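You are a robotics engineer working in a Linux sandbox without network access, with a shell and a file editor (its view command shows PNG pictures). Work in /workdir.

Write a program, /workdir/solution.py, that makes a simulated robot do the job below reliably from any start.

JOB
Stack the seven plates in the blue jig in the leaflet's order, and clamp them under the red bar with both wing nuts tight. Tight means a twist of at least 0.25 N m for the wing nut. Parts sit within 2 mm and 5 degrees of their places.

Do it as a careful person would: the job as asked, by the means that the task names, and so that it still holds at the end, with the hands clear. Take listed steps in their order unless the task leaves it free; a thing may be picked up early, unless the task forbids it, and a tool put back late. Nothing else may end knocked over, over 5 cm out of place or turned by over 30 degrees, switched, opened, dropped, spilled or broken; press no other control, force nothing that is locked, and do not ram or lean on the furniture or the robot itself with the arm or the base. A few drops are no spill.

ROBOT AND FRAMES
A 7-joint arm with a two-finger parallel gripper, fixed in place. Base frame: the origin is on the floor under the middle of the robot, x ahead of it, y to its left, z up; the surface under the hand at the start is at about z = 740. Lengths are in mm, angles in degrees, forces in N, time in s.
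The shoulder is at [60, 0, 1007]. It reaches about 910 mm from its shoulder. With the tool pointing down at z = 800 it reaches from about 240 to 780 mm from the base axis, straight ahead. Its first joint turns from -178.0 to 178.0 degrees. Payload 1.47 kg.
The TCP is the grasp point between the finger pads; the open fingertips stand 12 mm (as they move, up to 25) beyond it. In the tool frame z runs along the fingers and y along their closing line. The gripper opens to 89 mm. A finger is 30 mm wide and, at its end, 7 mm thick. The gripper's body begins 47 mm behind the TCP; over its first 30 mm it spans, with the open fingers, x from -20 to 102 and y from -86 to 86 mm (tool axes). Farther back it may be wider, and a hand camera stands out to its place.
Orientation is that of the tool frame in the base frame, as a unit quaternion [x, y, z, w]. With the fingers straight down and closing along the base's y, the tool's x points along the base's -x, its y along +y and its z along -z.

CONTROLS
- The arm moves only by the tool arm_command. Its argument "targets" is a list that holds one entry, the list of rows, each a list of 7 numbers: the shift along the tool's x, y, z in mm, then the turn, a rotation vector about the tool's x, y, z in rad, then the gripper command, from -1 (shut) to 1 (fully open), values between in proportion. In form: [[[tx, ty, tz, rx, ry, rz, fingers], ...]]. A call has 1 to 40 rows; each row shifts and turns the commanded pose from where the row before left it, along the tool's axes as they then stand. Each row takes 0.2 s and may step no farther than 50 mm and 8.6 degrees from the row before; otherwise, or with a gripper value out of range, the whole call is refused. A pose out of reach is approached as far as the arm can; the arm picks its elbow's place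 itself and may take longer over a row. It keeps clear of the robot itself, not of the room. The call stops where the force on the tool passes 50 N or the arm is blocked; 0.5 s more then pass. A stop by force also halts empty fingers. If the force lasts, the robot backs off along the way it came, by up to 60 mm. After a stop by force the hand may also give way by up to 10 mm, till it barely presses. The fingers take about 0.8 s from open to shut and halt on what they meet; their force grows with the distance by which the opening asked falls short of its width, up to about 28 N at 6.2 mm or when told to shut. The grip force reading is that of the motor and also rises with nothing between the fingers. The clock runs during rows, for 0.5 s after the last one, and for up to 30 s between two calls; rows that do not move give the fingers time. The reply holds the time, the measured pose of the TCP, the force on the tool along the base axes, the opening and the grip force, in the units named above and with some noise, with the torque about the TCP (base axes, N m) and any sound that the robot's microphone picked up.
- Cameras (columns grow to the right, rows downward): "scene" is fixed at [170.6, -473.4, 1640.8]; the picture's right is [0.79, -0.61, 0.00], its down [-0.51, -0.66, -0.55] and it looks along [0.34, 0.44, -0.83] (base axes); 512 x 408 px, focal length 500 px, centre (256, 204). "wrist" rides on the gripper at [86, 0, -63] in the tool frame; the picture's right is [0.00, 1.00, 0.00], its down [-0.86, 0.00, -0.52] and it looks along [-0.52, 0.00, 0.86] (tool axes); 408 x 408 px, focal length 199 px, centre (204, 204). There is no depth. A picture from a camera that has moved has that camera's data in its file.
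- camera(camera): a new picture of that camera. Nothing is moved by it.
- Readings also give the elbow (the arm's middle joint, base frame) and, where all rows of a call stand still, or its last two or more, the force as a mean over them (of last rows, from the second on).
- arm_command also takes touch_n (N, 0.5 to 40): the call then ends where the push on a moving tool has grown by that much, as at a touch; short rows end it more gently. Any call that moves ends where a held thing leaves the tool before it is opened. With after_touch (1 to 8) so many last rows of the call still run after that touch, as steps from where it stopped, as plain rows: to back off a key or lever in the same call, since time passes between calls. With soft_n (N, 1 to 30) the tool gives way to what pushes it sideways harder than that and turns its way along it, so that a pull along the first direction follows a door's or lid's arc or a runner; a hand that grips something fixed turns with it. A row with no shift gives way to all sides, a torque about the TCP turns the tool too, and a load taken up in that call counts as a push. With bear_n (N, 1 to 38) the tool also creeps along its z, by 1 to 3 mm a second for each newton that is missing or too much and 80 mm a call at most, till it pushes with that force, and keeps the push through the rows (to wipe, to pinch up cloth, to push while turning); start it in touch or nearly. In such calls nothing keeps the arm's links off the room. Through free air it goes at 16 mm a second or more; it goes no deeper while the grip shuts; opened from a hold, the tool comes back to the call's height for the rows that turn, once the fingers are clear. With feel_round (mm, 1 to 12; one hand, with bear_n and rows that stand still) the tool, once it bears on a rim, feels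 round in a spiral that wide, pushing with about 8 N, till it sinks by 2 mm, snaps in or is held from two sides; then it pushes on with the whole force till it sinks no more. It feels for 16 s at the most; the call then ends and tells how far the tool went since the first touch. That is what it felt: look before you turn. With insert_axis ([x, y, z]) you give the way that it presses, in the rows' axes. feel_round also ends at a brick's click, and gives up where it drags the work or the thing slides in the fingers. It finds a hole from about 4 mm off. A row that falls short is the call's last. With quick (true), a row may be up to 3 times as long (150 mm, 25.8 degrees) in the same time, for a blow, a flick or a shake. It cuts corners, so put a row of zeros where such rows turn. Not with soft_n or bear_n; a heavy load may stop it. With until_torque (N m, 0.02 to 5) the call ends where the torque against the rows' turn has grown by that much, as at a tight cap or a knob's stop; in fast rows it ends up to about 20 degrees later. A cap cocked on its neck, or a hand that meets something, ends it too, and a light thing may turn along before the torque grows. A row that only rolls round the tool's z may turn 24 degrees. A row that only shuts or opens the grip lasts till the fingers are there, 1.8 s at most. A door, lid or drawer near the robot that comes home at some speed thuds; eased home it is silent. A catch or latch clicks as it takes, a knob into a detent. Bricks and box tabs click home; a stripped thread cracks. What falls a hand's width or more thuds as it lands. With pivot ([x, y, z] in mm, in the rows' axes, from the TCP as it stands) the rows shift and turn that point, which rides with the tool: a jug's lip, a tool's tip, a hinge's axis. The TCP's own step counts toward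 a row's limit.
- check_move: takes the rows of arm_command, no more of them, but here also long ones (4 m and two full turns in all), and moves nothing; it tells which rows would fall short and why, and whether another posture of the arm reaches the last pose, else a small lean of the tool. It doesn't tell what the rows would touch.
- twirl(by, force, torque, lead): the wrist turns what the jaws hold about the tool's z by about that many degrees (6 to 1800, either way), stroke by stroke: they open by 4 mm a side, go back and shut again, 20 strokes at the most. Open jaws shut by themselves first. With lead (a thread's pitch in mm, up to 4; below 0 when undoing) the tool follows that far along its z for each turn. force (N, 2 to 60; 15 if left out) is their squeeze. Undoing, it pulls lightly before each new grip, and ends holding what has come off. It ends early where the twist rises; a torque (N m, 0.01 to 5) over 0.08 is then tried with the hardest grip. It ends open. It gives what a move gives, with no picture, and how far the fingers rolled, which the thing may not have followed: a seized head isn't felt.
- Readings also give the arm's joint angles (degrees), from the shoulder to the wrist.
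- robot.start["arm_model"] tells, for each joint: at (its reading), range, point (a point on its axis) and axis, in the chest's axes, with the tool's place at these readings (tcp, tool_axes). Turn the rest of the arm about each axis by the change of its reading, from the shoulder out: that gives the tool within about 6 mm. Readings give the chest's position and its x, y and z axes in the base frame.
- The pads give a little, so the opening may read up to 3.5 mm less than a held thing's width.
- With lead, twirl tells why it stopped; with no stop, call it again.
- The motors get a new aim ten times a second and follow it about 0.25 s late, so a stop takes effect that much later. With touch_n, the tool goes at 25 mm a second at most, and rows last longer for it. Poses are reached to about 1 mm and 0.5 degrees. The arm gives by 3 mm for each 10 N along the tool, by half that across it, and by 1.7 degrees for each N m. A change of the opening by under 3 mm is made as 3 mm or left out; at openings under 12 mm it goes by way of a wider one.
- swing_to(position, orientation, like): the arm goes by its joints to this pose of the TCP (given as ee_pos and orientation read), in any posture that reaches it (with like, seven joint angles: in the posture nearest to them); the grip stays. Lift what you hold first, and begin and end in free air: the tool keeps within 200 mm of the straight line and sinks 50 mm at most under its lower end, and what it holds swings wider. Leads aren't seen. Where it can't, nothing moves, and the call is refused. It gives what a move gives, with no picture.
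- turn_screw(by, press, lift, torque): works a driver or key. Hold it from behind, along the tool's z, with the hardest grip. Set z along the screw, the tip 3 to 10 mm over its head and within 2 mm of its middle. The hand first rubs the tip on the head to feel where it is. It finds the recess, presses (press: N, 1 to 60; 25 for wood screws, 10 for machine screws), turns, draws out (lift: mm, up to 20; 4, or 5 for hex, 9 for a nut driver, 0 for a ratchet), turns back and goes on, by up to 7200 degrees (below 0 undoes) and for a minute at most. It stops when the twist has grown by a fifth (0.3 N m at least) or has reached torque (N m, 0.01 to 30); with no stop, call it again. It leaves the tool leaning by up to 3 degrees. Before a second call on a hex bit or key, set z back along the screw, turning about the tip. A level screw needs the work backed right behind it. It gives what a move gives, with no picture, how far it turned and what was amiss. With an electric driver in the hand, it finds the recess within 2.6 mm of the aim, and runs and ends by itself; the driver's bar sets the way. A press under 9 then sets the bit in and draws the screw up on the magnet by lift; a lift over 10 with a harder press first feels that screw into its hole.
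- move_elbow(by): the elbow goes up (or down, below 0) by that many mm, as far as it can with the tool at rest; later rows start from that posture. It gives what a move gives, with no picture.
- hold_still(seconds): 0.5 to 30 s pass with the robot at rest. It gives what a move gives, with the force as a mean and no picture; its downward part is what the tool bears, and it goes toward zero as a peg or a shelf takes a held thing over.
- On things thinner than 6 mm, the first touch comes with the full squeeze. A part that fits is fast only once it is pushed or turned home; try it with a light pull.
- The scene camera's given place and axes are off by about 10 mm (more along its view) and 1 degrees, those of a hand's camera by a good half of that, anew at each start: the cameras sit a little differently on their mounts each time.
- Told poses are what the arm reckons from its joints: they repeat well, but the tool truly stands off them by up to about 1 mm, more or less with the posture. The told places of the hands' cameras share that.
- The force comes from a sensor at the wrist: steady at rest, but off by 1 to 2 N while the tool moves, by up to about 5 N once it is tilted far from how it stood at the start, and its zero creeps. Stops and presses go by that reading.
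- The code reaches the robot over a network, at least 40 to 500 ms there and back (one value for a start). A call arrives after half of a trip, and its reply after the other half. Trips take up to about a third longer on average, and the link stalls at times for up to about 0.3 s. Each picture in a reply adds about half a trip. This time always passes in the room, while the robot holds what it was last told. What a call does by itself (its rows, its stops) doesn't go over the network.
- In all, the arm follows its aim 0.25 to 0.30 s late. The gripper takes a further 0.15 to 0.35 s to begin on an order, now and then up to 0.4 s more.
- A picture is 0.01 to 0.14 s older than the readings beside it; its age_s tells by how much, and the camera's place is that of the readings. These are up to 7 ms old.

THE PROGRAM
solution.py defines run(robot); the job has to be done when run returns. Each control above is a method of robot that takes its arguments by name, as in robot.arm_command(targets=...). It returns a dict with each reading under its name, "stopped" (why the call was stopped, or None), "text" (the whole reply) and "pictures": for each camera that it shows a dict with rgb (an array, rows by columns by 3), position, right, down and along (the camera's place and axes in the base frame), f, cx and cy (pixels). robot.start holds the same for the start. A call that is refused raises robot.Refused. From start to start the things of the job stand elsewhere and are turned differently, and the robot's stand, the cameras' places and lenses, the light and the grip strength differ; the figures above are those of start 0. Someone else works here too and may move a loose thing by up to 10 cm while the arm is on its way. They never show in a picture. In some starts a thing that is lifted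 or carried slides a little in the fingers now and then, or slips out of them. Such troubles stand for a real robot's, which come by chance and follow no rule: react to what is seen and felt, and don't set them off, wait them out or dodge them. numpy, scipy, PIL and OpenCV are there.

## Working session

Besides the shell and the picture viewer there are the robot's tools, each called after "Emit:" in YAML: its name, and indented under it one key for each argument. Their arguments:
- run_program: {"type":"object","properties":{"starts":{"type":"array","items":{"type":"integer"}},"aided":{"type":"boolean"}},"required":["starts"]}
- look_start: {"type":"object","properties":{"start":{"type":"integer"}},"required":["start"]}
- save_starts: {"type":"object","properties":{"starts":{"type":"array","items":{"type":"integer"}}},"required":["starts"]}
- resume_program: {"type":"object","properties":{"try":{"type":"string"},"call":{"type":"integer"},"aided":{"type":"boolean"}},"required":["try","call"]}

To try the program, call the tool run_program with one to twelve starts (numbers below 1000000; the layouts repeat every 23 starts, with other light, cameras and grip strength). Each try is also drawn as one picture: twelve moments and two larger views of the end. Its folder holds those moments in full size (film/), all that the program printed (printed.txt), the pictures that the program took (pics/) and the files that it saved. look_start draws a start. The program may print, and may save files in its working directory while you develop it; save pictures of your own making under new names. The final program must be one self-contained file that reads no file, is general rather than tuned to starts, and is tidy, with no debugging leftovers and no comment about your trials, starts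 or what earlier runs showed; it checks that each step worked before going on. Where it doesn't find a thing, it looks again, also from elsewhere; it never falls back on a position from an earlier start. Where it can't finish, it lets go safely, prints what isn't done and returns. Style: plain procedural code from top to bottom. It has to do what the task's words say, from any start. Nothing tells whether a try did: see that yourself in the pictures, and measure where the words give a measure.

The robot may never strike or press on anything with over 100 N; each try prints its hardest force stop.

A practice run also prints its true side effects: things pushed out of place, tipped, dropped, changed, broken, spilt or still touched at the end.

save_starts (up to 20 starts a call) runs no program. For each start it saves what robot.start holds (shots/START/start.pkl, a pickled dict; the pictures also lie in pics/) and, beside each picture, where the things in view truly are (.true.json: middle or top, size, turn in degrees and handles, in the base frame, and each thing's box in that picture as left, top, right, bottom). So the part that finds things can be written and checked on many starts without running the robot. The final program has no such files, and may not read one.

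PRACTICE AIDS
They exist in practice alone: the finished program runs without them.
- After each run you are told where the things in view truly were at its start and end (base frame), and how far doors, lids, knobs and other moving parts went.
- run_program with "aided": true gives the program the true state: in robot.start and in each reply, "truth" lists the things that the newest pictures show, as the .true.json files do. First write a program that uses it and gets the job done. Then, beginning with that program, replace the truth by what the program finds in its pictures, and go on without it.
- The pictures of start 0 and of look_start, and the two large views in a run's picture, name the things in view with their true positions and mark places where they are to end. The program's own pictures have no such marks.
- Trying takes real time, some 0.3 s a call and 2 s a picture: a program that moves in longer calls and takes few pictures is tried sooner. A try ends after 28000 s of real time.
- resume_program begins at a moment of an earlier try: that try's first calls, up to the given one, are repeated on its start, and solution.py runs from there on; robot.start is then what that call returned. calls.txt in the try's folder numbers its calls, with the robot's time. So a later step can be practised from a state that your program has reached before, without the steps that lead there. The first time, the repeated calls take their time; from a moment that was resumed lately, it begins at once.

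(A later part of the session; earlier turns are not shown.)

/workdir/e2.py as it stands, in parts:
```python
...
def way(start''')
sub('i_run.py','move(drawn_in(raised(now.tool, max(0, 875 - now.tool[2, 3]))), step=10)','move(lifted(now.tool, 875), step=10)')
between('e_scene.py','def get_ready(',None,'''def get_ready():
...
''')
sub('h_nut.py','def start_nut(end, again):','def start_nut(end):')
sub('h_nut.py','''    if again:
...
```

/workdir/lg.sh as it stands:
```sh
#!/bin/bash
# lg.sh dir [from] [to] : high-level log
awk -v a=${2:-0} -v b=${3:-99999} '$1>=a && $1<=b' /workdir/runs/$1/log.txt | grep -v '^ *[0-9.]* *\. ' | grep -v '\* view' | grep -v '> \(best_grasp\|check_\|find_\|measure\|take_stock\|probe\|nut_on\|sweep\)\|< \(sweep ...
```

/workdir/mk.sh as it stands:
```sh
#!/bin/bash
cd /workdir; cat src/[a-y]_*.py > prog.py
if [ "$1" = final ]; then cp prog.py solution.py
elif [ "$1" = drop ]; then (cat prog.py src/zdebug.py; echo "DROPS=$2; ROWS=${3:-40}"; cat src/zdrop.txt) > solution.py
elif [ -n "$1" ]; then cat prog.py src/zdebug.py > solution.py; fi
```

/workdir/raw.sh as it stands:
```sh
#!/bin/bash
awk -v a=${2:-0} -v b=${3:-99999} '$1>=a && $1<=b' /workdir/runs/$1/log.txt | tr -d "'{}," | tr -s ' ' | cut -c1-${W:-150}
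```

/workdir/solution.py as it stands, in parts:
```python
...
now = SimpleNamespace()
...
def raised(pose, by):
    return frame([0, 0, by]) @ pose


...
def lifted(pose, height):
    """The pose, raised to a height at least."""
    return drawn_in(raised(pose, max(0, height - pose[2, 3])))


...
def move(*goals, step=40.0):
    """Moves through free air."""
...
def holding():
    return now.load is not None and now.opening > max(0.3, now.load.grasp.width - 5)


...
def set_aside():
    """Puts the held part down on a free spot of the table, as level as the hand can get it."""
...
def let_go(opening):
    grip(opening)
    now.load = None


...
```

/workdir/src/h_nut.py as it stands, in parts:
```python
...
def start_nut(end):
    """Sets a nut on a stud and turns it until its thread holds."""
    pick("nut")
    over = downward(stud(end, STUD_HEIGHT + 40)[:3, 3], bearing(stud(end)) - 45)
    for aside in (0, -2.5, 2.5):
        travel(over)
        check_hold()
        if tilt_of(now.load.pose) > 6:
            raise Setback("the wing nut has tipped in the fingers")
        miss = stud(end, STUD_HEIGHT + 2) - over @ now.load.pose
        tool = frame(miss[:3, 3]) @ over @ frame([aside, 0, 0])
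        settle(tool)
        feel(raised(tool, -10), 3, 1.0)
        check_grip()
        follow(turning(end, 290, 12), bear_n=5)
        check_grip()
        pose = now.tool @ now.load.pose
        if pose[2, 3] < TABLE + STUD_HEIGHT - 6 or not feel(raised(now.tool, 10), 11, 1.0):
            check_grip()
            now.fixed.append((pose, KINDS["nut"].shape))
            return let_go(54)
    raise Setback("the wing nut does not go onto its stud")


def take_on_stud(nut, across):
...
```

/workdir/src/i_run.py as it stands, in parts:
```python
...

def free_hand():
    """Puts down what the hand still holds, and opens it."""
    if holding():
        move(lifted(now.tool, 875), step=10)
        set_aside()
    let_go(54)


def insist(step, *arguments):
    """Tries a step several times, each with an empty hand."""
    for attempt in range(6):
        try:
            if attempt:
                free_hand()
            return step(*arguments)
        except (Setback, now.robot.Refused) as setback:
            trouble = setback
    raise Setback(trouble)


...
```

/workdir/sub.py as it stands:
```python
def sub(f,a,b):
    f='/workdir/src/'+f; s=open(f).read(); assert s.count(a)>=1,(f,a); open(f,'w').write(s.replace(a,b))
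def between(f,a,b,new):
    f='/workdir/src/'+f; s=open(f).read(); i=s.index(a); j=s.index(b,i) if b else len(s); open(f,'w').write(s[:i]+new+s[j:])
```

Emit:
run_program:
  starts: [19,20,21,22,48,52,59,75,61,53,49,54]

```text
start 19: the program ran to its end; ended at 794 s after 454 calls; force stops 0; side effects: none; picture: runs/018_start19/film.png
truly, at the start (base frame, mm): thick black plate middle [534.0, 171.0, 758.0], turned -30.0 degrees; copper plate middle [522.0, -195.0, 756.0], turned 19.0 degrees; bright plate middle [595.0, 275.0, 756.0], turned -30.0 degrees; blued plate middle [562.0, -308.0, 757.0], turned 19.0 degrees; bright plate middle [504.0, 119.0, 756.0], turned -30.0 degrees; copper plate middle [564.0, 223.0, 756.0], turned -30.0 degrees; thick black plate middle [542.0, -251.0, 758.0], turned 19.0 degrees; clamp bar middle [582.0, -365.0, 759.0], turned 19.0 degrees; wing nut middle [678.0, -78.0, 750.0], turned -42.0 degrees; wing nut middle [562.0, -479.0, 750.0], turned 111.0 degrees; plate rest middle [549.0, 197.0, 747.0], turned -120.0 degrees
truly, at the end (base frame, mm): thick black plate middle [605.0, -40.0, 801.0], turned 90.0 degrees; copper plate middle [605.0, -40.0, 775.0], turned 90.0 degrees; bright plate middle [605.0, -40.0, 790.0], turned 90.0 degrees; blued plate middle [605.0, -40.0, 785.0], turned 90.0 degrees; bright plate middle [605.0, -40.0, 779.0], turned 90.0 degrees; copper plate middle [605.0, -40.0, 795.0], turned 90.0 degrees; thick black plate middle [605.0, -40.0, 768.0], turned 90.0 degrees; clamp bar middle [605.0, -40.0, 811.0], turned 90.0 degrees; wing nut middle [605.0, 36.0, 826.0], turned -178.0 degrees; wing nut middle [605.0, -116.0, 826.0], turned -20.0 degrees; plate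 rest middle [549.0, 197.0, 747.0], turned -120.0 degrees; leaflet middle [842.0, -31.0, 873.0], turned -83.0 degrees; plate rest middle [552.0, -280.0, 747.0], turned -71.0 degrees
end 794 real 956

start 20: the program ran to its end; ended at 794 s after 504 calls; force stops 0; side effects: none; picture: runs/018_start20/film.png
truly, at the start (base frame, mm): thick black plate middle [554.0, 87.0, 758.0], turned 33.0 degrees; copper plate middle [605.0, -281.0, 756.0], turned 12.0 degrees; bright plate middle [488.0, 188.0, 756.0], turned 33.0 degrees; blued plate middle [631.0, -398.0, 757.0], turned 12.0 degrees; bright plate middle [587.0, 37.0, 756.0], turned 33.0 degrees; copper plate middle [521.0, 138.0, 756.0], turned 33.0 degrees; thick black plate middle [618.0, -340.0, 758.0], turned 12.0 degrees; clamp bar middle [643.0, -457.0, 759.0], turned 12.0 degrees; wing nut middle [767.0, -157.0, 750.0], turned 29.0 degrees; wing nut middle [730.0, -271.0, 750.0], turned 158.0 degrees
truly, at the end (base frame, mm): thick black plate middle [655.0, -90.0, 768.0], turned 90.0 degrees; copper plate middle [655.0, -90.0, 774.0], turned 90.0 degrees; bright plate middle [655.0, -90.0, 789.0], turned 90.0 degrees; blued plate middle [655.0, -90.0, 784.0], turned 90.0 degrees; bright plate middle [655.0, -90.0, 779.0], turned 90.0 degrees; copper plate middle [655.0, -90.0, 794.0], turned 90.0 degrees; thick black plate middle [655.0, -90.0, 800.0], turned 90.0 degrees; clamp bar middle [655.0, -90.0, 810.0], turned 90.0 degrees; wing nut middle [655.0, -14.0, 825.0], turned 175.0 degrees; wing nut middle [655.0, -166.0, 825.0], turned 111.0 degrees; plate rest middle [538.0, 113.0, 747.0], turned -57.0 degrees; leaflet middle [937.0, -191.0, 873.0], turned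 -82.0 degrees; plate rest middle [624.0, -369.0, 747.0], turned -78.0 degrees
395 take a move was cut short
end 794 real 1009

start 21: the program ran to its end; ended at 753 s after 441 calls; force stops 0; side effects: none; picture: runs/018_start21/film.png
truly, at the start (base frame, mm): thick black plate middle [584.0, 131.0, 758.0], turned -8.0 degrees; copper plate middle [601.0, -329.0, 756.0], turned 9.0 degrees; bright plate middle [600.0, 250.0, 756.0], turned -8.0 degrees; blued plate middle [620.0, -447.0, 757.0], turned 9.0 degrees; bright plate middle [576.0, 72.0, 756.0], turned -8.0 degrees; copper plate middle [592.0, 191.0, 756.0], turned -8.0 degrees; thick black plate middle [610.0, -388.0, 758.0], turned 9.0 degrees; clamp bar middle [629.0, -507.0, 759.0], turned 9.0 degrees; wing nut middle [467.0, -24.0, 750.0], turned 29.0 degrees; wing nut middle [487.0, -140.0, 750.0], turned 12.0 degrees; plate rest middle [615.0, -418.0, 747.0], turned -81.0 degrees
truly, at the end (base frame, mm): thick black plate middle [605.0, -140.0, 801.0], turned 90.0 degrees; copper plate middle [605.0, -139.0, 775.0], turned 90.0 degrees; bright plate middle [605.0, -140.0, 790.0], turned 90.0 degrees; blued plate middle [605.0, -140.0, 785.0], turned 90.0 degrees; bright plate middle [605.0, -140.0, 779.0], turned 90.0 degrees; copper plate middle [605.0, -140.0, 795.0], turned 90.0 degrees; thick black plate middle [605.0, -139.0, 768.0], turned 90.0 degrees; clamp bar middle [605.0, -140.0, 811.0], turned 90.0 degrees; wing nut middle [605.0, -216.0, 826.0], turned -30.0 degrees; wing nut middle [605.0, -64.0, 826.0], turned -61.0 degrees; leaflet middle [842.0, -201.0, 873.0], turned -91.0 degrees; plate rest middle [615.0, -418.0, 747.0], turned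 -81.0 degrees; plate rest middle [588.0, 161.0, 747.0], turned -98.0 degrees
end 753 real 906

start 22: the program ran to its end; ended at 806 s after 453 calls; force stops 0; side effects: none; picture: runs/018_start22/film.png
truly, at the start (base frame, mm): thick black plate middle [633.0, 235.0, 758.0], turned 27.0 degrees; copper plate middle [733.0, -70.0, 756.0], turned 3.0 degrees; bright plate middle [579.0, 342.0, 756.0], turned 27.0 degrees; blued plate middle [738.0, -190.0, 757.0], turned 3.0 degrees; bright plate middle [660.0, 181.0, 756.0], turned 27.0 degrees; copper plate middle [606.0, 288.0, 756.0], turned 27.0 degrees; thick black plate middle [735.0, -130.0, 758.0], turned 3.0 degrees; clamp bar middle [741.0, -250.0, 759.0], turned 3.0 degrees; wing nut middle [475.0, 154.0, 750.0], turned 62.0 degrees; wing nut middle [441.0, 79.0, 750.0], turned 27.0 degrees; plate rest middle [620.0, 262.0, 747.0], turned -63.0 degrees
truly, at the end (base frame, mm): thick black plate middle [605.0, 11.0, 801.0], turned 90.0 degrees; copper plate middle [605.0, 11.0, 775.0], turned 90.0 degrees; bright plate middle [605.0, 10.0, 790.0], turned 90.0 degrees; blued plate middle [605.0, 10.0, 785.0], turned 90.0 degrees; bright plate middle [605.0, 11.0, 779.0], turned 90.0 degrees; copper plate middle [605.0, 11.0, 795.0], turned 90.0 degrees; thick black plate middle [605.0, 10.0, 768.0], turned 90.0 degrees; clamp bar middle [604.0, 10.0, 811.0], turned 90.0 degrees; wing nut middle [605.0, -66.0, 826.0], turned -6.0 degrees; wing nut middle [605.0, 86.0, 826.0], turned -3.0 degrees; plate rest middle [737.0, -160.0, 747.0], turned -87.0 degrees; leaflet middle [923.0, 28.0, 873.0], turned -94.0 degrees; plate rest middle [620.0, 262.0, 747.0],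 turned -63.0 degrees
end 806 real 992

start 48: the program ran to its end; ended at 874 s after 485 calls; force stops 0; side effects: none; picture: runs/018_start48/film.png
truly, at the start (base frame, mm): thick black plate middle [657.0, 290.0, 758.0], turned 2.0 degrees; copper plate middle [634.0, -186.0, 756.0], turned -12.0 degrees; bright plate middle [653.0, 410.0, 756.0], turned 2.0 degrees; blued plate middle [609.0, -303.0, 757.0], turned -12.0 degrees; bright plate middle [659.0, 230.0, 756.0], turned 2.0 degrees; copper plate middle [655.0, 350.0, 756.0], turned 2.0 degrees; thick black plate middle [621.0, -245.0, 758.0], turned -12.0 degrees; clamp bar middle [596.0, -362.0, 759.0], turned -12.0 degrees; wing nut middle [557.0, 216.0, 750.0], turned 95.0 degrees; wing nut middle [523.0, -58.0, 750.0], turned -112.0 degrees
truly, at the end (base frame, mm): thick black plate middle [655.0, 11.0, 801.0], turned 90.0 degrees; copper plate middle [655.0, 11.0, 775.0], turned 90.0 degrees; bright plate middle [655.0, 11.0, 790.0], turned 90.0 degrees; blued plate middle [655.0, 11.0, 785.0], turned 90.0 degrees; bright plate middle [655.0, 11.0, 779.0], turned 90.0 degrees; copper plate middle [655.0, 11.0, 795.0], turned 90.0 degrees; thick black plate middle [655.0, 11.0, 768.0], turned 90.0 degrees; clamp bar middle [655.0, 10.0, 811.0], turned 90.0 degrees; wing nut middle [655.0, -66.0, 826.0], turned -21.0 degrees; wing nut middle [655.0, 86.0, 826.0], turned 11.0 degrees; leaflet middle [878.0, 112.0, 873.0], turned -83.0 degrees; plate rest middle [656.0, 320.0, 747.0], turned -88.0 degrees; plate rest middle [615.0, -274.0, 747.0], turned -102.0 degrees
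416 take a move was cut short
end 874 real 1037

start 52: the program ran to its end; ended at 750 s after 451 calls; force stops 0; side effects: none; picture: runs/018_start52/film.png
truly, at the start (base frame, mm): thick black plate middle [669.0, 27.0, 758.0], turned -15.0 degrees; copper plate middle [703.0, -306.0, 756.0], turned -26.0 degrees; bright plate middle [699.0, 143.0, 756.0], turned -15.0 degrees; blued plate middle [651.0, -414.0, 757.0], turned -26.0 degrees; bright plate middle [654.0, -31.0, 756.0], turned -15.0 degrees; copper plate middle [684.0, 85.0, 756.0], turned -15.0 degrees; thick black plate middle [677.0, -360.0, 758.0], turned -26.0 degrees; clamp bar middle [624.0, -468.0, 759.0], turned -26.0 degrees; wing nut middle [477.0, 38.0, 750.0], turned 4.0 degrees; wing nut middle [430.0, -328.0, 750.0], turned 140.0 degrees
truly, at the end (base frame, mm): thick black plate middle [605.0, -190.0, 801.0], turned 90.0 degrees; copper plate middle [605.0, -190.0, 775.0], turned 90.0 degrees; bright plate middle [605.0, -190.0, 790.0], turned 90.0 degrees; blued plate middle [605.0, -190.0, 785.0], turned 90.0 degrees; copper plate middle [605.0, -190.0, 795.0], turned 90.0 degrees; thick black plate middle [605.0, -190.0, 768.0], turned 90.0 degrees; clamp bar middle [606.0, -190.0, 811.0], turned 90.0 degrees; wing nut middle [605.0, -266.0, 826.0], turned 155.0 degrees; wing nut middle [605.0, -114.0, 826.0], turned 149.0 degrees; plate rest middle [664.0, -387.0, 747.0], turned -116.0 degrees; leaflet middle [887.0, -291.0, 873.0], turned -86.0 degrees; plate rest middle [676.0, 56.0, 747.0], turned -105.0 degrees
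end 750 real 886

start 59: the program ran to its end; ended at 786 s after 506 calls; force stops 0; side effects: none; picture: runs/018_start59/film.png
truly, at the start (base frame, mm): thick black plate middle [591.0, 226.0, 758.0], turned 27.0 degrees; copper plate middle [575.0, -244.0, 756.0], turned -7.0 degrees; bright plate middle [537.0, 333.0, 756.0], turned 27.0 degrees; blued plate middle [560.0, -363.0, 757.0], turned -7.0 degrees; bright plate middle [618.0, 172.0, 756.0], turned 27.0 degrees; copper plate middle [564.0, 279.0, 756.0], turned 27.0 degrees; thick black plate middle [568.0, -304.0, 758.0], turned -7.0 degrees; clamp bar middle [553.0, -423.0, 759.0], turned -7.0 degrees; wing nut middle [645.0, 97.0, 750.0], turned -7.0 degrees; wing nut middle [508.0, -90.0, 750.0], turned 89.0 degrees; plate rest middle [577.0, 253.0, 747.0], turned -63.0 degrees
truly, at the end (base frame, mm): thick black plate middle [605.0, -39.0, 768.0], turned 90.0 degrees; copper plate middle [605.0, -39.0, 774.0], turned 90.0 degrees; bright plate middle [605.0, -40.0, 790.0], turned 90.0 degrees; blued plate middle [605.0, -39.0, 784.0], turned 90.0 degrees; bright plate middle [605.0, -39.0, 779.0], turned 90.0 degrees; copper plate middle [605.0, -39.0, 794.0], turned 90.0 degrees; thick black plate middle [605.0, -39.0, 800.0], turned 90.0 degrees; clamp bar middle [605.0, -40.0, 810.0], turned 90.0 degrees; wing nut middle [605.0, -116.0, 825.0], turned 1.0 degrees; wing nut middle [605.0, 36.0, 825.0], turned 136.0 degrees; plate rest middle [564.0, -334.0, 747.0], turned -97.0 degrees; leaflet middle [877.0, -58.0, 873.0], turned -107.0 degrees; plate rest middle [577.0, 253.0, 747.0], turned -63.0 degrees
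end 786 real 1001

start 75: the program ran to its end; ended at 744 s after 447 calls; force stops 0; side effects: none; picture: runs/018_start75/film.png
truly, at the start (base frame, mm): thick black plate middle [669.0, 27.0, 758.0], turned -15.0 degrees; copper plate middle [703.0, -306.0, 756.0], turned -26.0 degrees; bright plate middle [699.0, 143.0, 756.0], turned -15.0 degrees; blued plate middle [651.0, -414.0, 757.0], turned -26.0 degrees; bright plate middle [654.0, -31.0, 756.0], turned -15.0 degrees; copper plate middle [684.0, 85.0, 756.0], turned -15.0 degrees; thick black plate middle [677.0, -360.0, 758.0], turned -26.0 degrees; clamp bar middle [624.0, -468.0, 759.0], turned -26.0 degrees; wing nut middle [477.0, 38.0, 750.0], turned 4.0 degrees; wing nut middle [430.0, -328.0, 750.0], turned 140.0 degrees; plate rest middle [676.0, 56.0, 747.0], turned -105.0 degrees; plate rest middle [664.0, -387.0, 747.0], turned -116.0 degrees
truly, at the end (base frame, mm): thick black plate middle [605.0, -190.0, 801.0], turned 90.0 degrees; copper plate middle [605.0, -190.0, 775.0], turned 90.0 degrees; bright plate middle [605.0, -190.0, 790.0], turned 90.0 degrees; blued plate middle [605.0, -190.0, 785.0], turned 90.0 degrees; bright plate middle [605.0, -190.0, 779.0], turned 90.0 degrees; copper plate middle [605.0, -190.0, 795.0], turned 90.0 degrees; thick black plate middle [605.0, -189.0, 768.0], turned 90.0 degrees; clamp bar middle [605.0, -189.0, 811.0], turned 90.0 degrees; wing nut middle [605.0, -266.0, 826.0], turned 147.0 degrees; wing nut middle [605.0, -114.0, 826.0], turned 162.0 degrees; plate rest middle [676.0, 56.0, 747.0], turned -105.0 degrees; plate rest middle [664.0, -387.0, 747.0], turned -116.0 degrees; leaflet middle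 [887.0, -291.0, 873.0], turned -86.0 degrees
end 744 real 873

start 61: the program ran to its end; ended at 817 s after 483 calls; force stops 0; side effects: none; picture: runs/018_start61/film.png
truly, at the start (base frame, mm): thick black plate middle [667.0, 233.0, 758.0], turned -12.0 degrees; copper plate middle [613.0, -211.0, 756.0], turned 26.0 degrees; bright plate middle [692.0, 350.0, 756.0], turned -12.0 degrees; blued plate middle [666.0, -319.0, 757.0], turned 26.0 degrees; bright plate middle [655.0, 174.0, 756.0], turned -12.0 degrees; copper plate middle [680.0, 292.0, 756.0], turned -12.0 degrees; thick black plate middle [639.0, -265.0, 758.0], turned 26.0 degrees; clamp bar middle [692.0, -372.0, 759.0], turned 26.0 degrees; wing nut middle [488.0, 388.0, 750.0], turned -114.0 degrees; wing nut middle [541.0, 125.0, 750.0], turned -103.0 degrees; plate rest middle [653.0, -292.0, 747.0], turned -64.0 degrees
truly, at the end (base frame, mm): thick black plate middle [655.0, 11.0, 768.0], turned 90.0 degrees; copper plate middle [655.0, 10.0, 774.0], turned 90.0 degrees; bright plate middle [655.0, 10.0, 790.0], turned 90.0 degrees; blued plate middle [655.0, 10.0, 784.0], turned 90.0 degrees; bright plate middle [655.0, 11.0, 779.0], turned 90.0 degrees; copper plate middle [655.0, 11.0, 794.0], turned 90.0 degrees; thick black plate middle [655.0, 11.0, 800.0], turned 90.0 degrees; clamp bar middle [655.0, 11.0, 810.0], turned 90.0 degrees; wing nut middle [655.0, -66.0, 825.0], turned -54.0 degrees; wing nut middle [655.0, 86.0, 825.0], turned -172.0 degrees; leaflet middle [884.0, 13.0, 873.0], turned -98.0 degrees; plate rest middle [674.0, 262.0, 747.0], turned -102.0 degrees; plate rest middle [653.0, -292.0, 747.0], turned -64.0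 degrees
end 817 real 982

start 53: the program ran to its end; ended at 811 s after 441 calls; force stops 0; side effects: none; picture: runs/018_start53/film.png
truly, at the start (base frame, mm): thick black plate middle [683.0, 187.0, 758.0], turned -9.0 degrees; copper plate middle [721.0, -247.0, 756.0], turned -18.0 degrees; bright plate middle [702.0, 306.0, 756.0], turned -9.0 degrees; blued plate middle [683.0, -361.0, 757.0], turned -18.0 degrees; bright plate middle [674.0, 128.0, 756.0], turned -9.0 degrees; copper plate middle [693.0, 247.0, 756.0], turned -9.0 degrees; thick black plate middle [702.0, -304.0, 758.0], turned -18.0 degrees; clamp bar middle [664.0, -418.0, 759.0], turned -18.0 degrees; wing nut middle [546.0, 167.0, 750.0], turned -54.0 degrees; wing nut middle [518.0, 49.0, 750.0], turned -90.0 degrees; plate rest middle [688.0, 217.0, 747.0], turned -99.0 degrees
truly, at the end (base frame, mm): thick black plate middle [655.0, -90.0, 801.0], turned 90.0 degrees; copper plate middle [655.0, -90.0, 775.0], turned 90.0 degrees; bright plate middle [655.0, -90.0, 790.0], turned 90.0 degrees; blued plate middle [655.0, -90.0, 785.0], turned 90.0 degrees; bright plate middle [655.0, -90.0, 779.0], turned 90.0 degrees; copper plate middle [655.0, -90.0, 795.0], turned 90.0 degrees; thick black plate middle [655.0, -90.0, 768.0], turned 90.0 degrees; clamp bar middle [655.0, -90.0, 811.0], turned 90.0 degrees; wing nut middle [655.0, -166.0, 826.0], turned 165.0 degrees; wing nut middle [655.0, -14.0, 826.0], turned -180.0 degrees; leaflet middle [937.0, 19.0, 873.0], turned -77.0 degrees; plate rest middle [688.0, 217.0, 747.0], turned -99.0 degrees; plate rest middle [692.0, -332.0, 747.0], turned -108.0 degrees
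end 811 real 987

start 49: the program ran to its end; ended at 737 s after 433 calls; force stops 0; side effects: none; picture: runs/018_start49/film.png
truly, at the start (base frame, mm): thick black plate middle [751.0, 138.0, 758.0], turned -15.0 degrees; copper plate middle [630.0, -270.0, 756.0], turned 0.0 degrees; bright plate middle [781.0, 254.0, 756.0], turned -15.0 degrees; blued plate middle [631.0, -390.0, 757.0], turned 0.0 degrees; bright plate middle [735.0, 80.0, 756.0], turned -15.0 degrees; copper plate middle [766.0, 196.0, 756.0], turned -15.0 degrees; thick black plate middle [630.0, -330.0, 758.0], turned 0.0 degrees; clamp bar middle [631.0, -450.0, 759.0], turned 0.0 degrees; wing nut middle [531.0, -357.0, 750.0], turned 33.0 degrees; wing nut middle [498.0, -45.0, 750.0], turned -89.0 degrees
truly, at the end (base frame, mm): thick black plate middle [655.0, -90.0, 801.0], turned 90.0 degrees; copper plate middle [655.0, -90.0, 775.0], turned 90.0 degrees; bright plate middle [655.0, -90.0, 790.0], turned 90.0 degrees; blued plate middle [655.0, -90.0, 785.0], turned 90.0 degrees; bright plate middle [655.0, -90.0, 779.0], turned 90.0 degrees; copper plate middle [655.0, -90.0, 795.0], turned 90.0 degrees; thick black plate middle [655.0, -90.0, 768.0], turned 90.0 degrees; clamp bar middle [655.0, -91.0, 811.0], turned 90.0 degrees; wing nut middle [655.0, -166.0, 826.0], turned -20.0 degrees; wing nut middle [655.0, -14.0, 826.0], turned 176.0 degrees; plate rest middle [630.0, -360.0, 747.0], turned -90.0 degrees; leaflet middle [954.0, -122.0, 873.0], turned -88.0 degrees; plate rest middle [758.0, 167.0, 747.0], turned -105.0 degrees
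end 737 real 906

start 54: the program ran to its end; ended at 799 s after 439 calls; force stops 0; side effects: none; picture: runs/018_start54/film.png
truly, at the start (base frame, mm): thick black plate middle [653.0, 181.0, 758.0], turned -26.0 degrees; copper plate middle [710.0, -288.0, 756.0], turned -4.0 degrees; bright plate middle [705.0, 289.0, 756.0], turned -26.0 degrees; blued plate middle [703.0, -408.0, 757.0], turned -4.0 degrees; bright plate middle [626.0, 127.0, 756.0], turned -26.0 degrees; copper plate middle [679.0, 235.0, 756.0], turned -26.0 degrees; thick black plate middle [707.0, -348.0, 758.0], turned -4.0 degrees; clamp bar middle [699.0, -468.0, 759.0], turned -4.0 degrees; wing nut middle [744.0, 0.0, 750.0], turned 70.0 degrees; wing nut middle [742.0, -162.0, 750.0], turned 40.0 degrees; plate rest middle [666.0, 208.0, 747.0], turned -116.0 degrees
truly, at the end (base frame, mm): thick black plate middle [655.0, -89.0, 801.0], turned 90.0 degrees; thick black plate middle [655.0, -89.0, 768.0], turned 90.0 degrees; clamp bar middle [655.0, -90.0, 811.0], turned 90.0 degrees; wing nut middle [655.0, -166.0, 826.0], turned -54.0 degrees; wing nut middle [655.0, -14.0, 826.0], turned -40.0 degrees; leaflet middle [904.0, -82.0, 873.0], turned -95.0 degrees; plate rest middle [666.0, 208.0, 747.0], turned -116.0 degrees; plate rest middle [705.0, -378.0, 747.0], turned -94.0 degrees
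end 799 real 974
```

```bash
cd /workdir; W=170 ./raw.sh 018_start20 392 396; W=200 ./lg.sh 018_start20 395 470; echo; W=170 ./raw.sh 018_start48 413 417;  W=200 ./lg.sh 018_start48 416 520; grep -c unwind runs/018*/log.txt | tr '\n' ' '; for d in runs/018*; do grep -o "j7 -\?[0-9]*" $d/log.txt | awk '{if($2>m)m=$2; if($2<n)n=$2} END{printf "%d/%d ", n,m}'; done
```

```text
 394.0 . 239 [654.8 -14.8 849.0 23.4 0.3] F [0.7 0.5 -0.1] T [-0.06 0.08 0.0] o 41.7 j3 -50 j7 133 mean force:[0.51 0.5 -0.09]
 395.2 . 240 [661.6 -44.3 876.3 38.8 0.6] F [1.2 -0.3 -0.6] T [0.04 0.18 0.02] o 34.8 j3 -48 j7 118 stopped in row 4: the held thing left the tool; the commanded pose is 
 395.2 ! take a move was cut short
 395.2 ! start_nut a move was cut short
 395.2 > free_hand
 395.2 ! take a move was cut short
 395.2 ! start_nut a move was cut short
 395.2 > free_hand
 396.4 < free_hand None 
 396.4 > start_nut -1
 396.4 > take nut
 396.4 < best_grasp cost: 24.0, width: 18, twist: 0.0, rough: False, tool: [726.7, -270.6, 768.5, 157.5, 4.0] 
 402.3 < check_place True [0.55]
 402.3 < best_grasp cost: 24.0, width: 18, twist: 0.0, rough: False, tool: [727.5, -270.1, 768.6, 157.6, 4.0] 
 411.1 < take None name: nut, pose: [-0.7, -0.0, 28.6, 0.0, 4.0]
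 411.1 > set_aside
 421.0 < set_aside None 
 421.0 > take nut
 421.0 < best_grasp cost: 0, width: 42, twist: 0.0, rough: False, tool: [516.4, -211.4, 766.7, -114.9, 0.0] 
 426.3 < check_place True [0.75]
 426.3 < best_grasp cost: 0, width: 42, twist: 0.0, rough: False, tool: [516.0, -210.9, 766.5, -115.1, 0.0] 
 436.6 < take None name: nut, pose: [-0.4, -0.0, 26.0, 89.9, 0.1]
 439.4 < check_hold None ([1.0, -0.1, -26.4, -90.2, 0.6], [0.71])
 452.1 < start_nut None 
 457.7 < nut_on end: 1, height: 80.71, yaw: 114.59 [0.71]
 459.9 < nut_on end: -1, height: 80.04, yaw: 99.71 [0.71]
 459.9 > run_down end: -1, height: 80.04, yaw: 99.71
 468.4 < run_down False 
 468.4 < nut_on end: -1, height: 80.28, yaw: 98.51 [0.71]
 468.4 > run_down end: -1, height: 80.28, yaw: 98.51

 414.3 . 231 [522.8 -58.2 766.9 158.2 0.0] F [0.2 -0.1 0.2] T [0.0 0.05 -0.01] o 41.5 j3 -23 j7 4 mean force:[0.09 -0.22 0.19]
 415.9 . 232 [523.3 -58.6 791.8 158.1 0.1] F [0.2 0.0 0.3] T [0.0 0.05 -0.01] o 30.0 j3 -24 j7 6 stopped in row 5: the held thing left the tool; the commanded pose is now
 415.9 ! take a move was cut short
 415.9 ! start_nut a move was cut short
 415.9 > free_hand
 417.7 < free_hand None 
 417.7 > start_nut 1
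 417.7 > search nut
 431.5 > unwind
 436.0 < unwind None 
 447.7 > inspect nut [524.2, -56.9, 750.5]
 470.7 > hunt name: wing nut, width: 19, height: 21 [view, view, view] (196, 3)
 470.7 < hunt [523.4, -58.9, 740.3, -112.8, 8.2] 
 470.7 < inspect None (0.62, [524.2, -57.5, 739.3, -112.0, 0.0], np.float64(1.0))
 470.7 < search None 
 470.7 > take nut
 470.7 < best_grasp cost: 4, width: 42, twist: 0.0, rough: False, tool: [522.6, -56.9, 766.7, 158.0, 4.0] 
 484.2 < check_place True [0.67]
 484.2 < best_grasp cost: 0, width: 42, twist: 0.0, rough: False, tool: [523.9, -56.9, 765.9, -22.1, 0.0] 
 500.0 < take None name: nut, pose: [0.1, 0.0, 26.2, 89.9, 0.2]
 502.6 < check_hold None ([0.6, -0.1, -27.1, -90.3, 1.4], [0.6])
 516.4 < start_nut None 
 516.4 > start_nut -1
 516.4 > take nut
 516.4 < best_grasp cost: 0, width: 42, twist: 0.0, rough: False, tool: [556.8, 215.5, 766.7, -175.4, 0.0] 
runs/018_start19/log.txt:4 runs/018_start20/log.txt:2 runs/018_start21/log.txt:2 runs/018_start22/log.txt:2 runs/018_start48/log.txt:4 runs/018_start49/log.txt:2 runs/018_start52/log.txt:2 runs/018_start53/log.txt:2 runs/018_start54/log.txt:2 runs/018_start59/log.txt:2 runs/018_start61/log.txt:2 runs/018_start75/log.txt:2 -162/157 -139/156 -147/160 -147/144 -166/148 -156/149 -150/160 -156/145 -160/147 -158/150 -151/152 -147/162 
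```

```bash
cd /workdir; W=260 ./raw.sh 018_start20 378 396.5; sed -n 250,266p runs/018_start20/calls.txt; echo; W=200 ./raw.sh 018_start48 407 418; W=200 ./raw.sh 018_start48 470 501
```

```text
 378.6 . 231 [655.2 -14.5 871.5 -46.7 0.3] F [0.2 0.3 -0.5] T [-0.05 0.03 0.0] o 41.7 j3 -4 j7 -136 
 378.6 > check_hold
 378.6 * view 36 [655.1 -14.2 871.7 -46.6 0.0]
 378.6 < check_hold None ([0.5 -0.2 -27.8 -89.6 0.2] [0.68])
 379.7 . 233 [653.7 -14.5 869.8 -46.2 0.3] F [0.4 0.3 -0.3] T [-0.04 0.06 0.01] o 41.7 j3 -4 j7 -137 
 380.7 . 234 [654.9 -13.8 864.7 -46.7 0.2] F [0.5 -0.3 -0.5] T [0.04 0.05 0.02] o 41.7 j3 -4 j7 -136 
 381.7 . 235 [653.8 -14.3 863.6 -46.2 0.3] F [0.5 0.1 -0.8] T [-0.01 0.07 0.0] o 41.7 j3 -4 j7 -137 
 384.7 . 236 [654.2 -14.5 852.3 -46.7 0.3] F [1.1 -0.1 -0.8] T [-0.02 0.07 0.01] o 41.7 j3 -4 j7 -136 
 390.3 . 237 [654.8 -14.8 848.9 23.5 0.3] F [0.2 0.1 3.5] T [-0.06 0.14 0.04] o 41.7 j3 -50 j7 133 
 391.9 . 238 [654.8 -14.9 848.9 23.4 0.3] F [0.5 0.4 -0.3] T [-0.06 0.08 0.0] o 54.3 j3 -50 j7 133 mean force:[0.6 0.49 -0.23]
 391.9 < start_nut None 
 391.9 > start_nut -1
 391.9 > take nut
 391.9 > best_grasp name: nut pose: [728.4 -271.2 739.9 157.5 0.0]
 391.9 < best_grasp cost: 24.0 width: 18 twist: 0.0 rough: False tool: [726.7 -270.6 768.5 157.5 4.0] 
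 394.0 . 239 [654.8 -14.8 849.0 23.4 0.3] F [0.7 0.5 -0.1] T [-0.06 0.08 0.0] o 41.7 j3 -50 j7 133 mean force:[0.51 0.5 -0.09]
 395.2 . 240 [661.6 -44.3 876.3 38.8 0.6] F [1.2 -0.3 -0.6] T [0.04 0.18 0.02] o 34.8 j3 -48 j7 118 stopped in row 4: the held thing left the tool; the commanded pose is now the measured one stopped in r:the held thing left the tool; the commanded pose is now 
 395.2 ! take a move was cut short
 395.2 ! start_nut a move was cut short
 395.2 > free_hand
 396.4 . 241 [661.7 -43.9 876.4 38.8 0.5] F [0.9 0.3 -0.3] T [-0.04 0.14 0.02] o 53.7 j3 -48 j7 118 mean force:[0.91 0.26 -0.29]
 396.4 < free_hand None 
 396.4 > start_nut -1
 396.4 > take nut
 396.4 > best_grasp name: nut pose: [728.4 -271.2 739.9 157.5 0.0]
 396.4 < best_grasp cost: 24.0 width: 18 twist: 0.0 rough: False tool: [726.7 -270.6 768.5 157.5 4.0] 
250 411.1 s arm_command
251 414.1 s arm_command
252 418.2 s arm_command
253 419.4 s arm_command
254 421.0 s arm_command
255 422.3 s arm_command
256 426.3 s arm_command
257 426.3 s camera
258 427.4 s arm_command
259 428.4 s arm_command
260 429.5 s arm_command
261 430.5 s arm_command
262 433.1 s arm_command
263 435.0 s arm_command
264 436.6 s arm_command
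265 439.4 s arm_command
266 439.5 s camera

 408.3 . 228 [522.8 -58.0 794.7 157.7 0.0] F [0.2 0.2 0.1] T [-0.03 0.04 0.0] o 55.7 j3 -25 j7 6 
 409.5 . 229 [522.9 -58.4 790.8 157.6 0.0] F [0.2 -0.3 0.1] T [0.04 0.03 -0.01] o 55.9 j3 -25 j7 6 
 412.2 . 230 [523.0 -58.3 766.5 158.2 0.0] F [0.1 -0.1 0.0] T [0.01 0.02 -0.01] o 55.7 j3 -23 j7 4 
 414.3 . 231 [522.8 -58.2 766.9 158.2 0.0] F [0.2 -0.1 0.2] T [0.0 0.05 -0.01] o 41.5 j3 -23 j7 4 mean force:[0.09 -0.22 0.19]
 415.9 . 232 [523.3 -58.6 791.8 158.1 0.1] F [0.2 0.0 0.3] T [0.0 0.05 -0.01] o 30.0 j3 -24 j7 6 stopped in row 5: the held thing left the tool; the commanded pose is now the measured one stopped in r
 415.9 ! take a move was cut short
 415.9 ! start_nut a move was cut short
 415.9 > free_hand
 417.7 . 233 [523.3 -58.6 791.8 158.1 0.0] F [0.3 -0.2 0.1] T [0.02 0.06 -0.02] o 54.0 j3 -24 j7 6 mean force:[0.2 -0.13 0.18]
 417.7 < free_hand None 
 417.7 > start_nut 1
 417.7 > search nut
 417.7 > sweep 0
 470.7 . 258 [524.5 -57.4 880.4 -96.9 0.1] F [0.1 -0.5 0.2] T [0.08 0.03 0.0] o 55.9 j3 -4 j7 -90 mean force:[0.16 -0.24 0.39]
 470.7 * view 45 [524.4 -57.2 880.2 -96.9 0.2]
 470.7 > hunt name: wing nut width: 19 height: 21 [view view view] (196 3)
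 470.7 < hunt [523.4 -58.9 740.3 -112.8 8.2] 
 470.7 < inspect None (0.62 [524.2 -57.5 739.3 -112.0 0.0] np.float64(1.0))
 470.7 < search None 
 470.7 > take nut
 470.7 > best_grasp name: nut pose: [524.2 -57.5 739.3 -112.0 0.0]
 470.7 < best_grasp cost: 4 width: 42 twist: 0.0 rough: False tool: [522.6 -56.9 766.7 158.0 4.0] 
 484.2 . 260 [521.0 -55.6 809.3 158.0 4.0] F [0.3 -0.4 0.3] T [0.04 0.05 0.0] o 55.9 j3 -11 j7 14 
 484.2 > check_place name: nut pose: [524.2 -57.5 739.3 -112.0 0.0]
 484.2 * view 46 [520.4 -55.3 809.1 158.1 4.1]
 484.2 < check_place True [0.67]
 484.2 > best_grasp name: nut pose: [523.9 -56.9 739.2 -112.1 0.0]
 484.2 < best_grasp cost: 0 width: 42 twist: 0.0 rough: False tool: [523.9 -56.9 765.9 -22.1 0.0] 
 491.1 . 262 [523.7 -57.2 808.0 -22.0 0.2] F [0.3 -0.3 0.4] T [0.04 0.04 -0.02] o 55.9 j3 -3 j7 -166 
 492.2 . 263 [524.5 -57.1 795.2 -22.1 0.3] F [0.2 -0.1 0.6] T [0.01 0.03 -0.01] o 55.9 j3 -3 j7 -166 
 493.4 . 264 [523.7 -56.9 789.6 -22.1 0.3] F [0.3 -0.3 0.4] T [0.03 0.04 -0.01] o 55.9 j3 -3 j7 -165 
 496.2 . 265 [524.0 -56.8 765.1 -22.1 0.3] F [0.1 -0.2 0.3] T [0.03 0.02 -0.01] o 55.9 j3 -2 j7 -166 
 498.2 . 266 [524.0 -56.9 765.4 -22.1 0.3] F [0.2 -0.3 0.5] T [0.03 0.04 -0.01] o 41.5 j3 -2 j7 -166 mean force:[0.07 -0.2 0.39]
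 500.0 . 267 [524.0 -56.7 790.3 -22.1 0.3] F [0.1 -0.1 -0.2] T [0.0 0.03 -0.01] o 41.5 j3 -2 j7 -165 
 500.0 < take None name: nut pose: [0.1 0.0 26.2 89.9 0.2]
```

```bash
cd /workdir; cat > e3.py <<'E'
from sub import *
sub('h_nut.py','''            return let_go(54)
''','''            let_go(54)
            move(raised(now.tool, 35))
            return
''')
between('i_run.py','def free_hand(','def insist(','''def free_hand():
    """Puts down what the hand still holds, opens it and raises it."""
    if holding():
        move(lifted(now.tool, 875), step=10)
        set_aside()
    let_go(54)
    move(lifted(now.tool, 875), step=10)


''')
E
python3 e3.py; ./mk.sh drop "(10,9,8,7)" 45; cat >> solution.py <<'E'
def start_nut(end): raise KeyboardInterrupt
_stack=stack
def stack(name,seat):
    if len(now.todo)<7: raise ValueError('test over')
    return _stack(name,seat)
E
```

```text
(no output)
```

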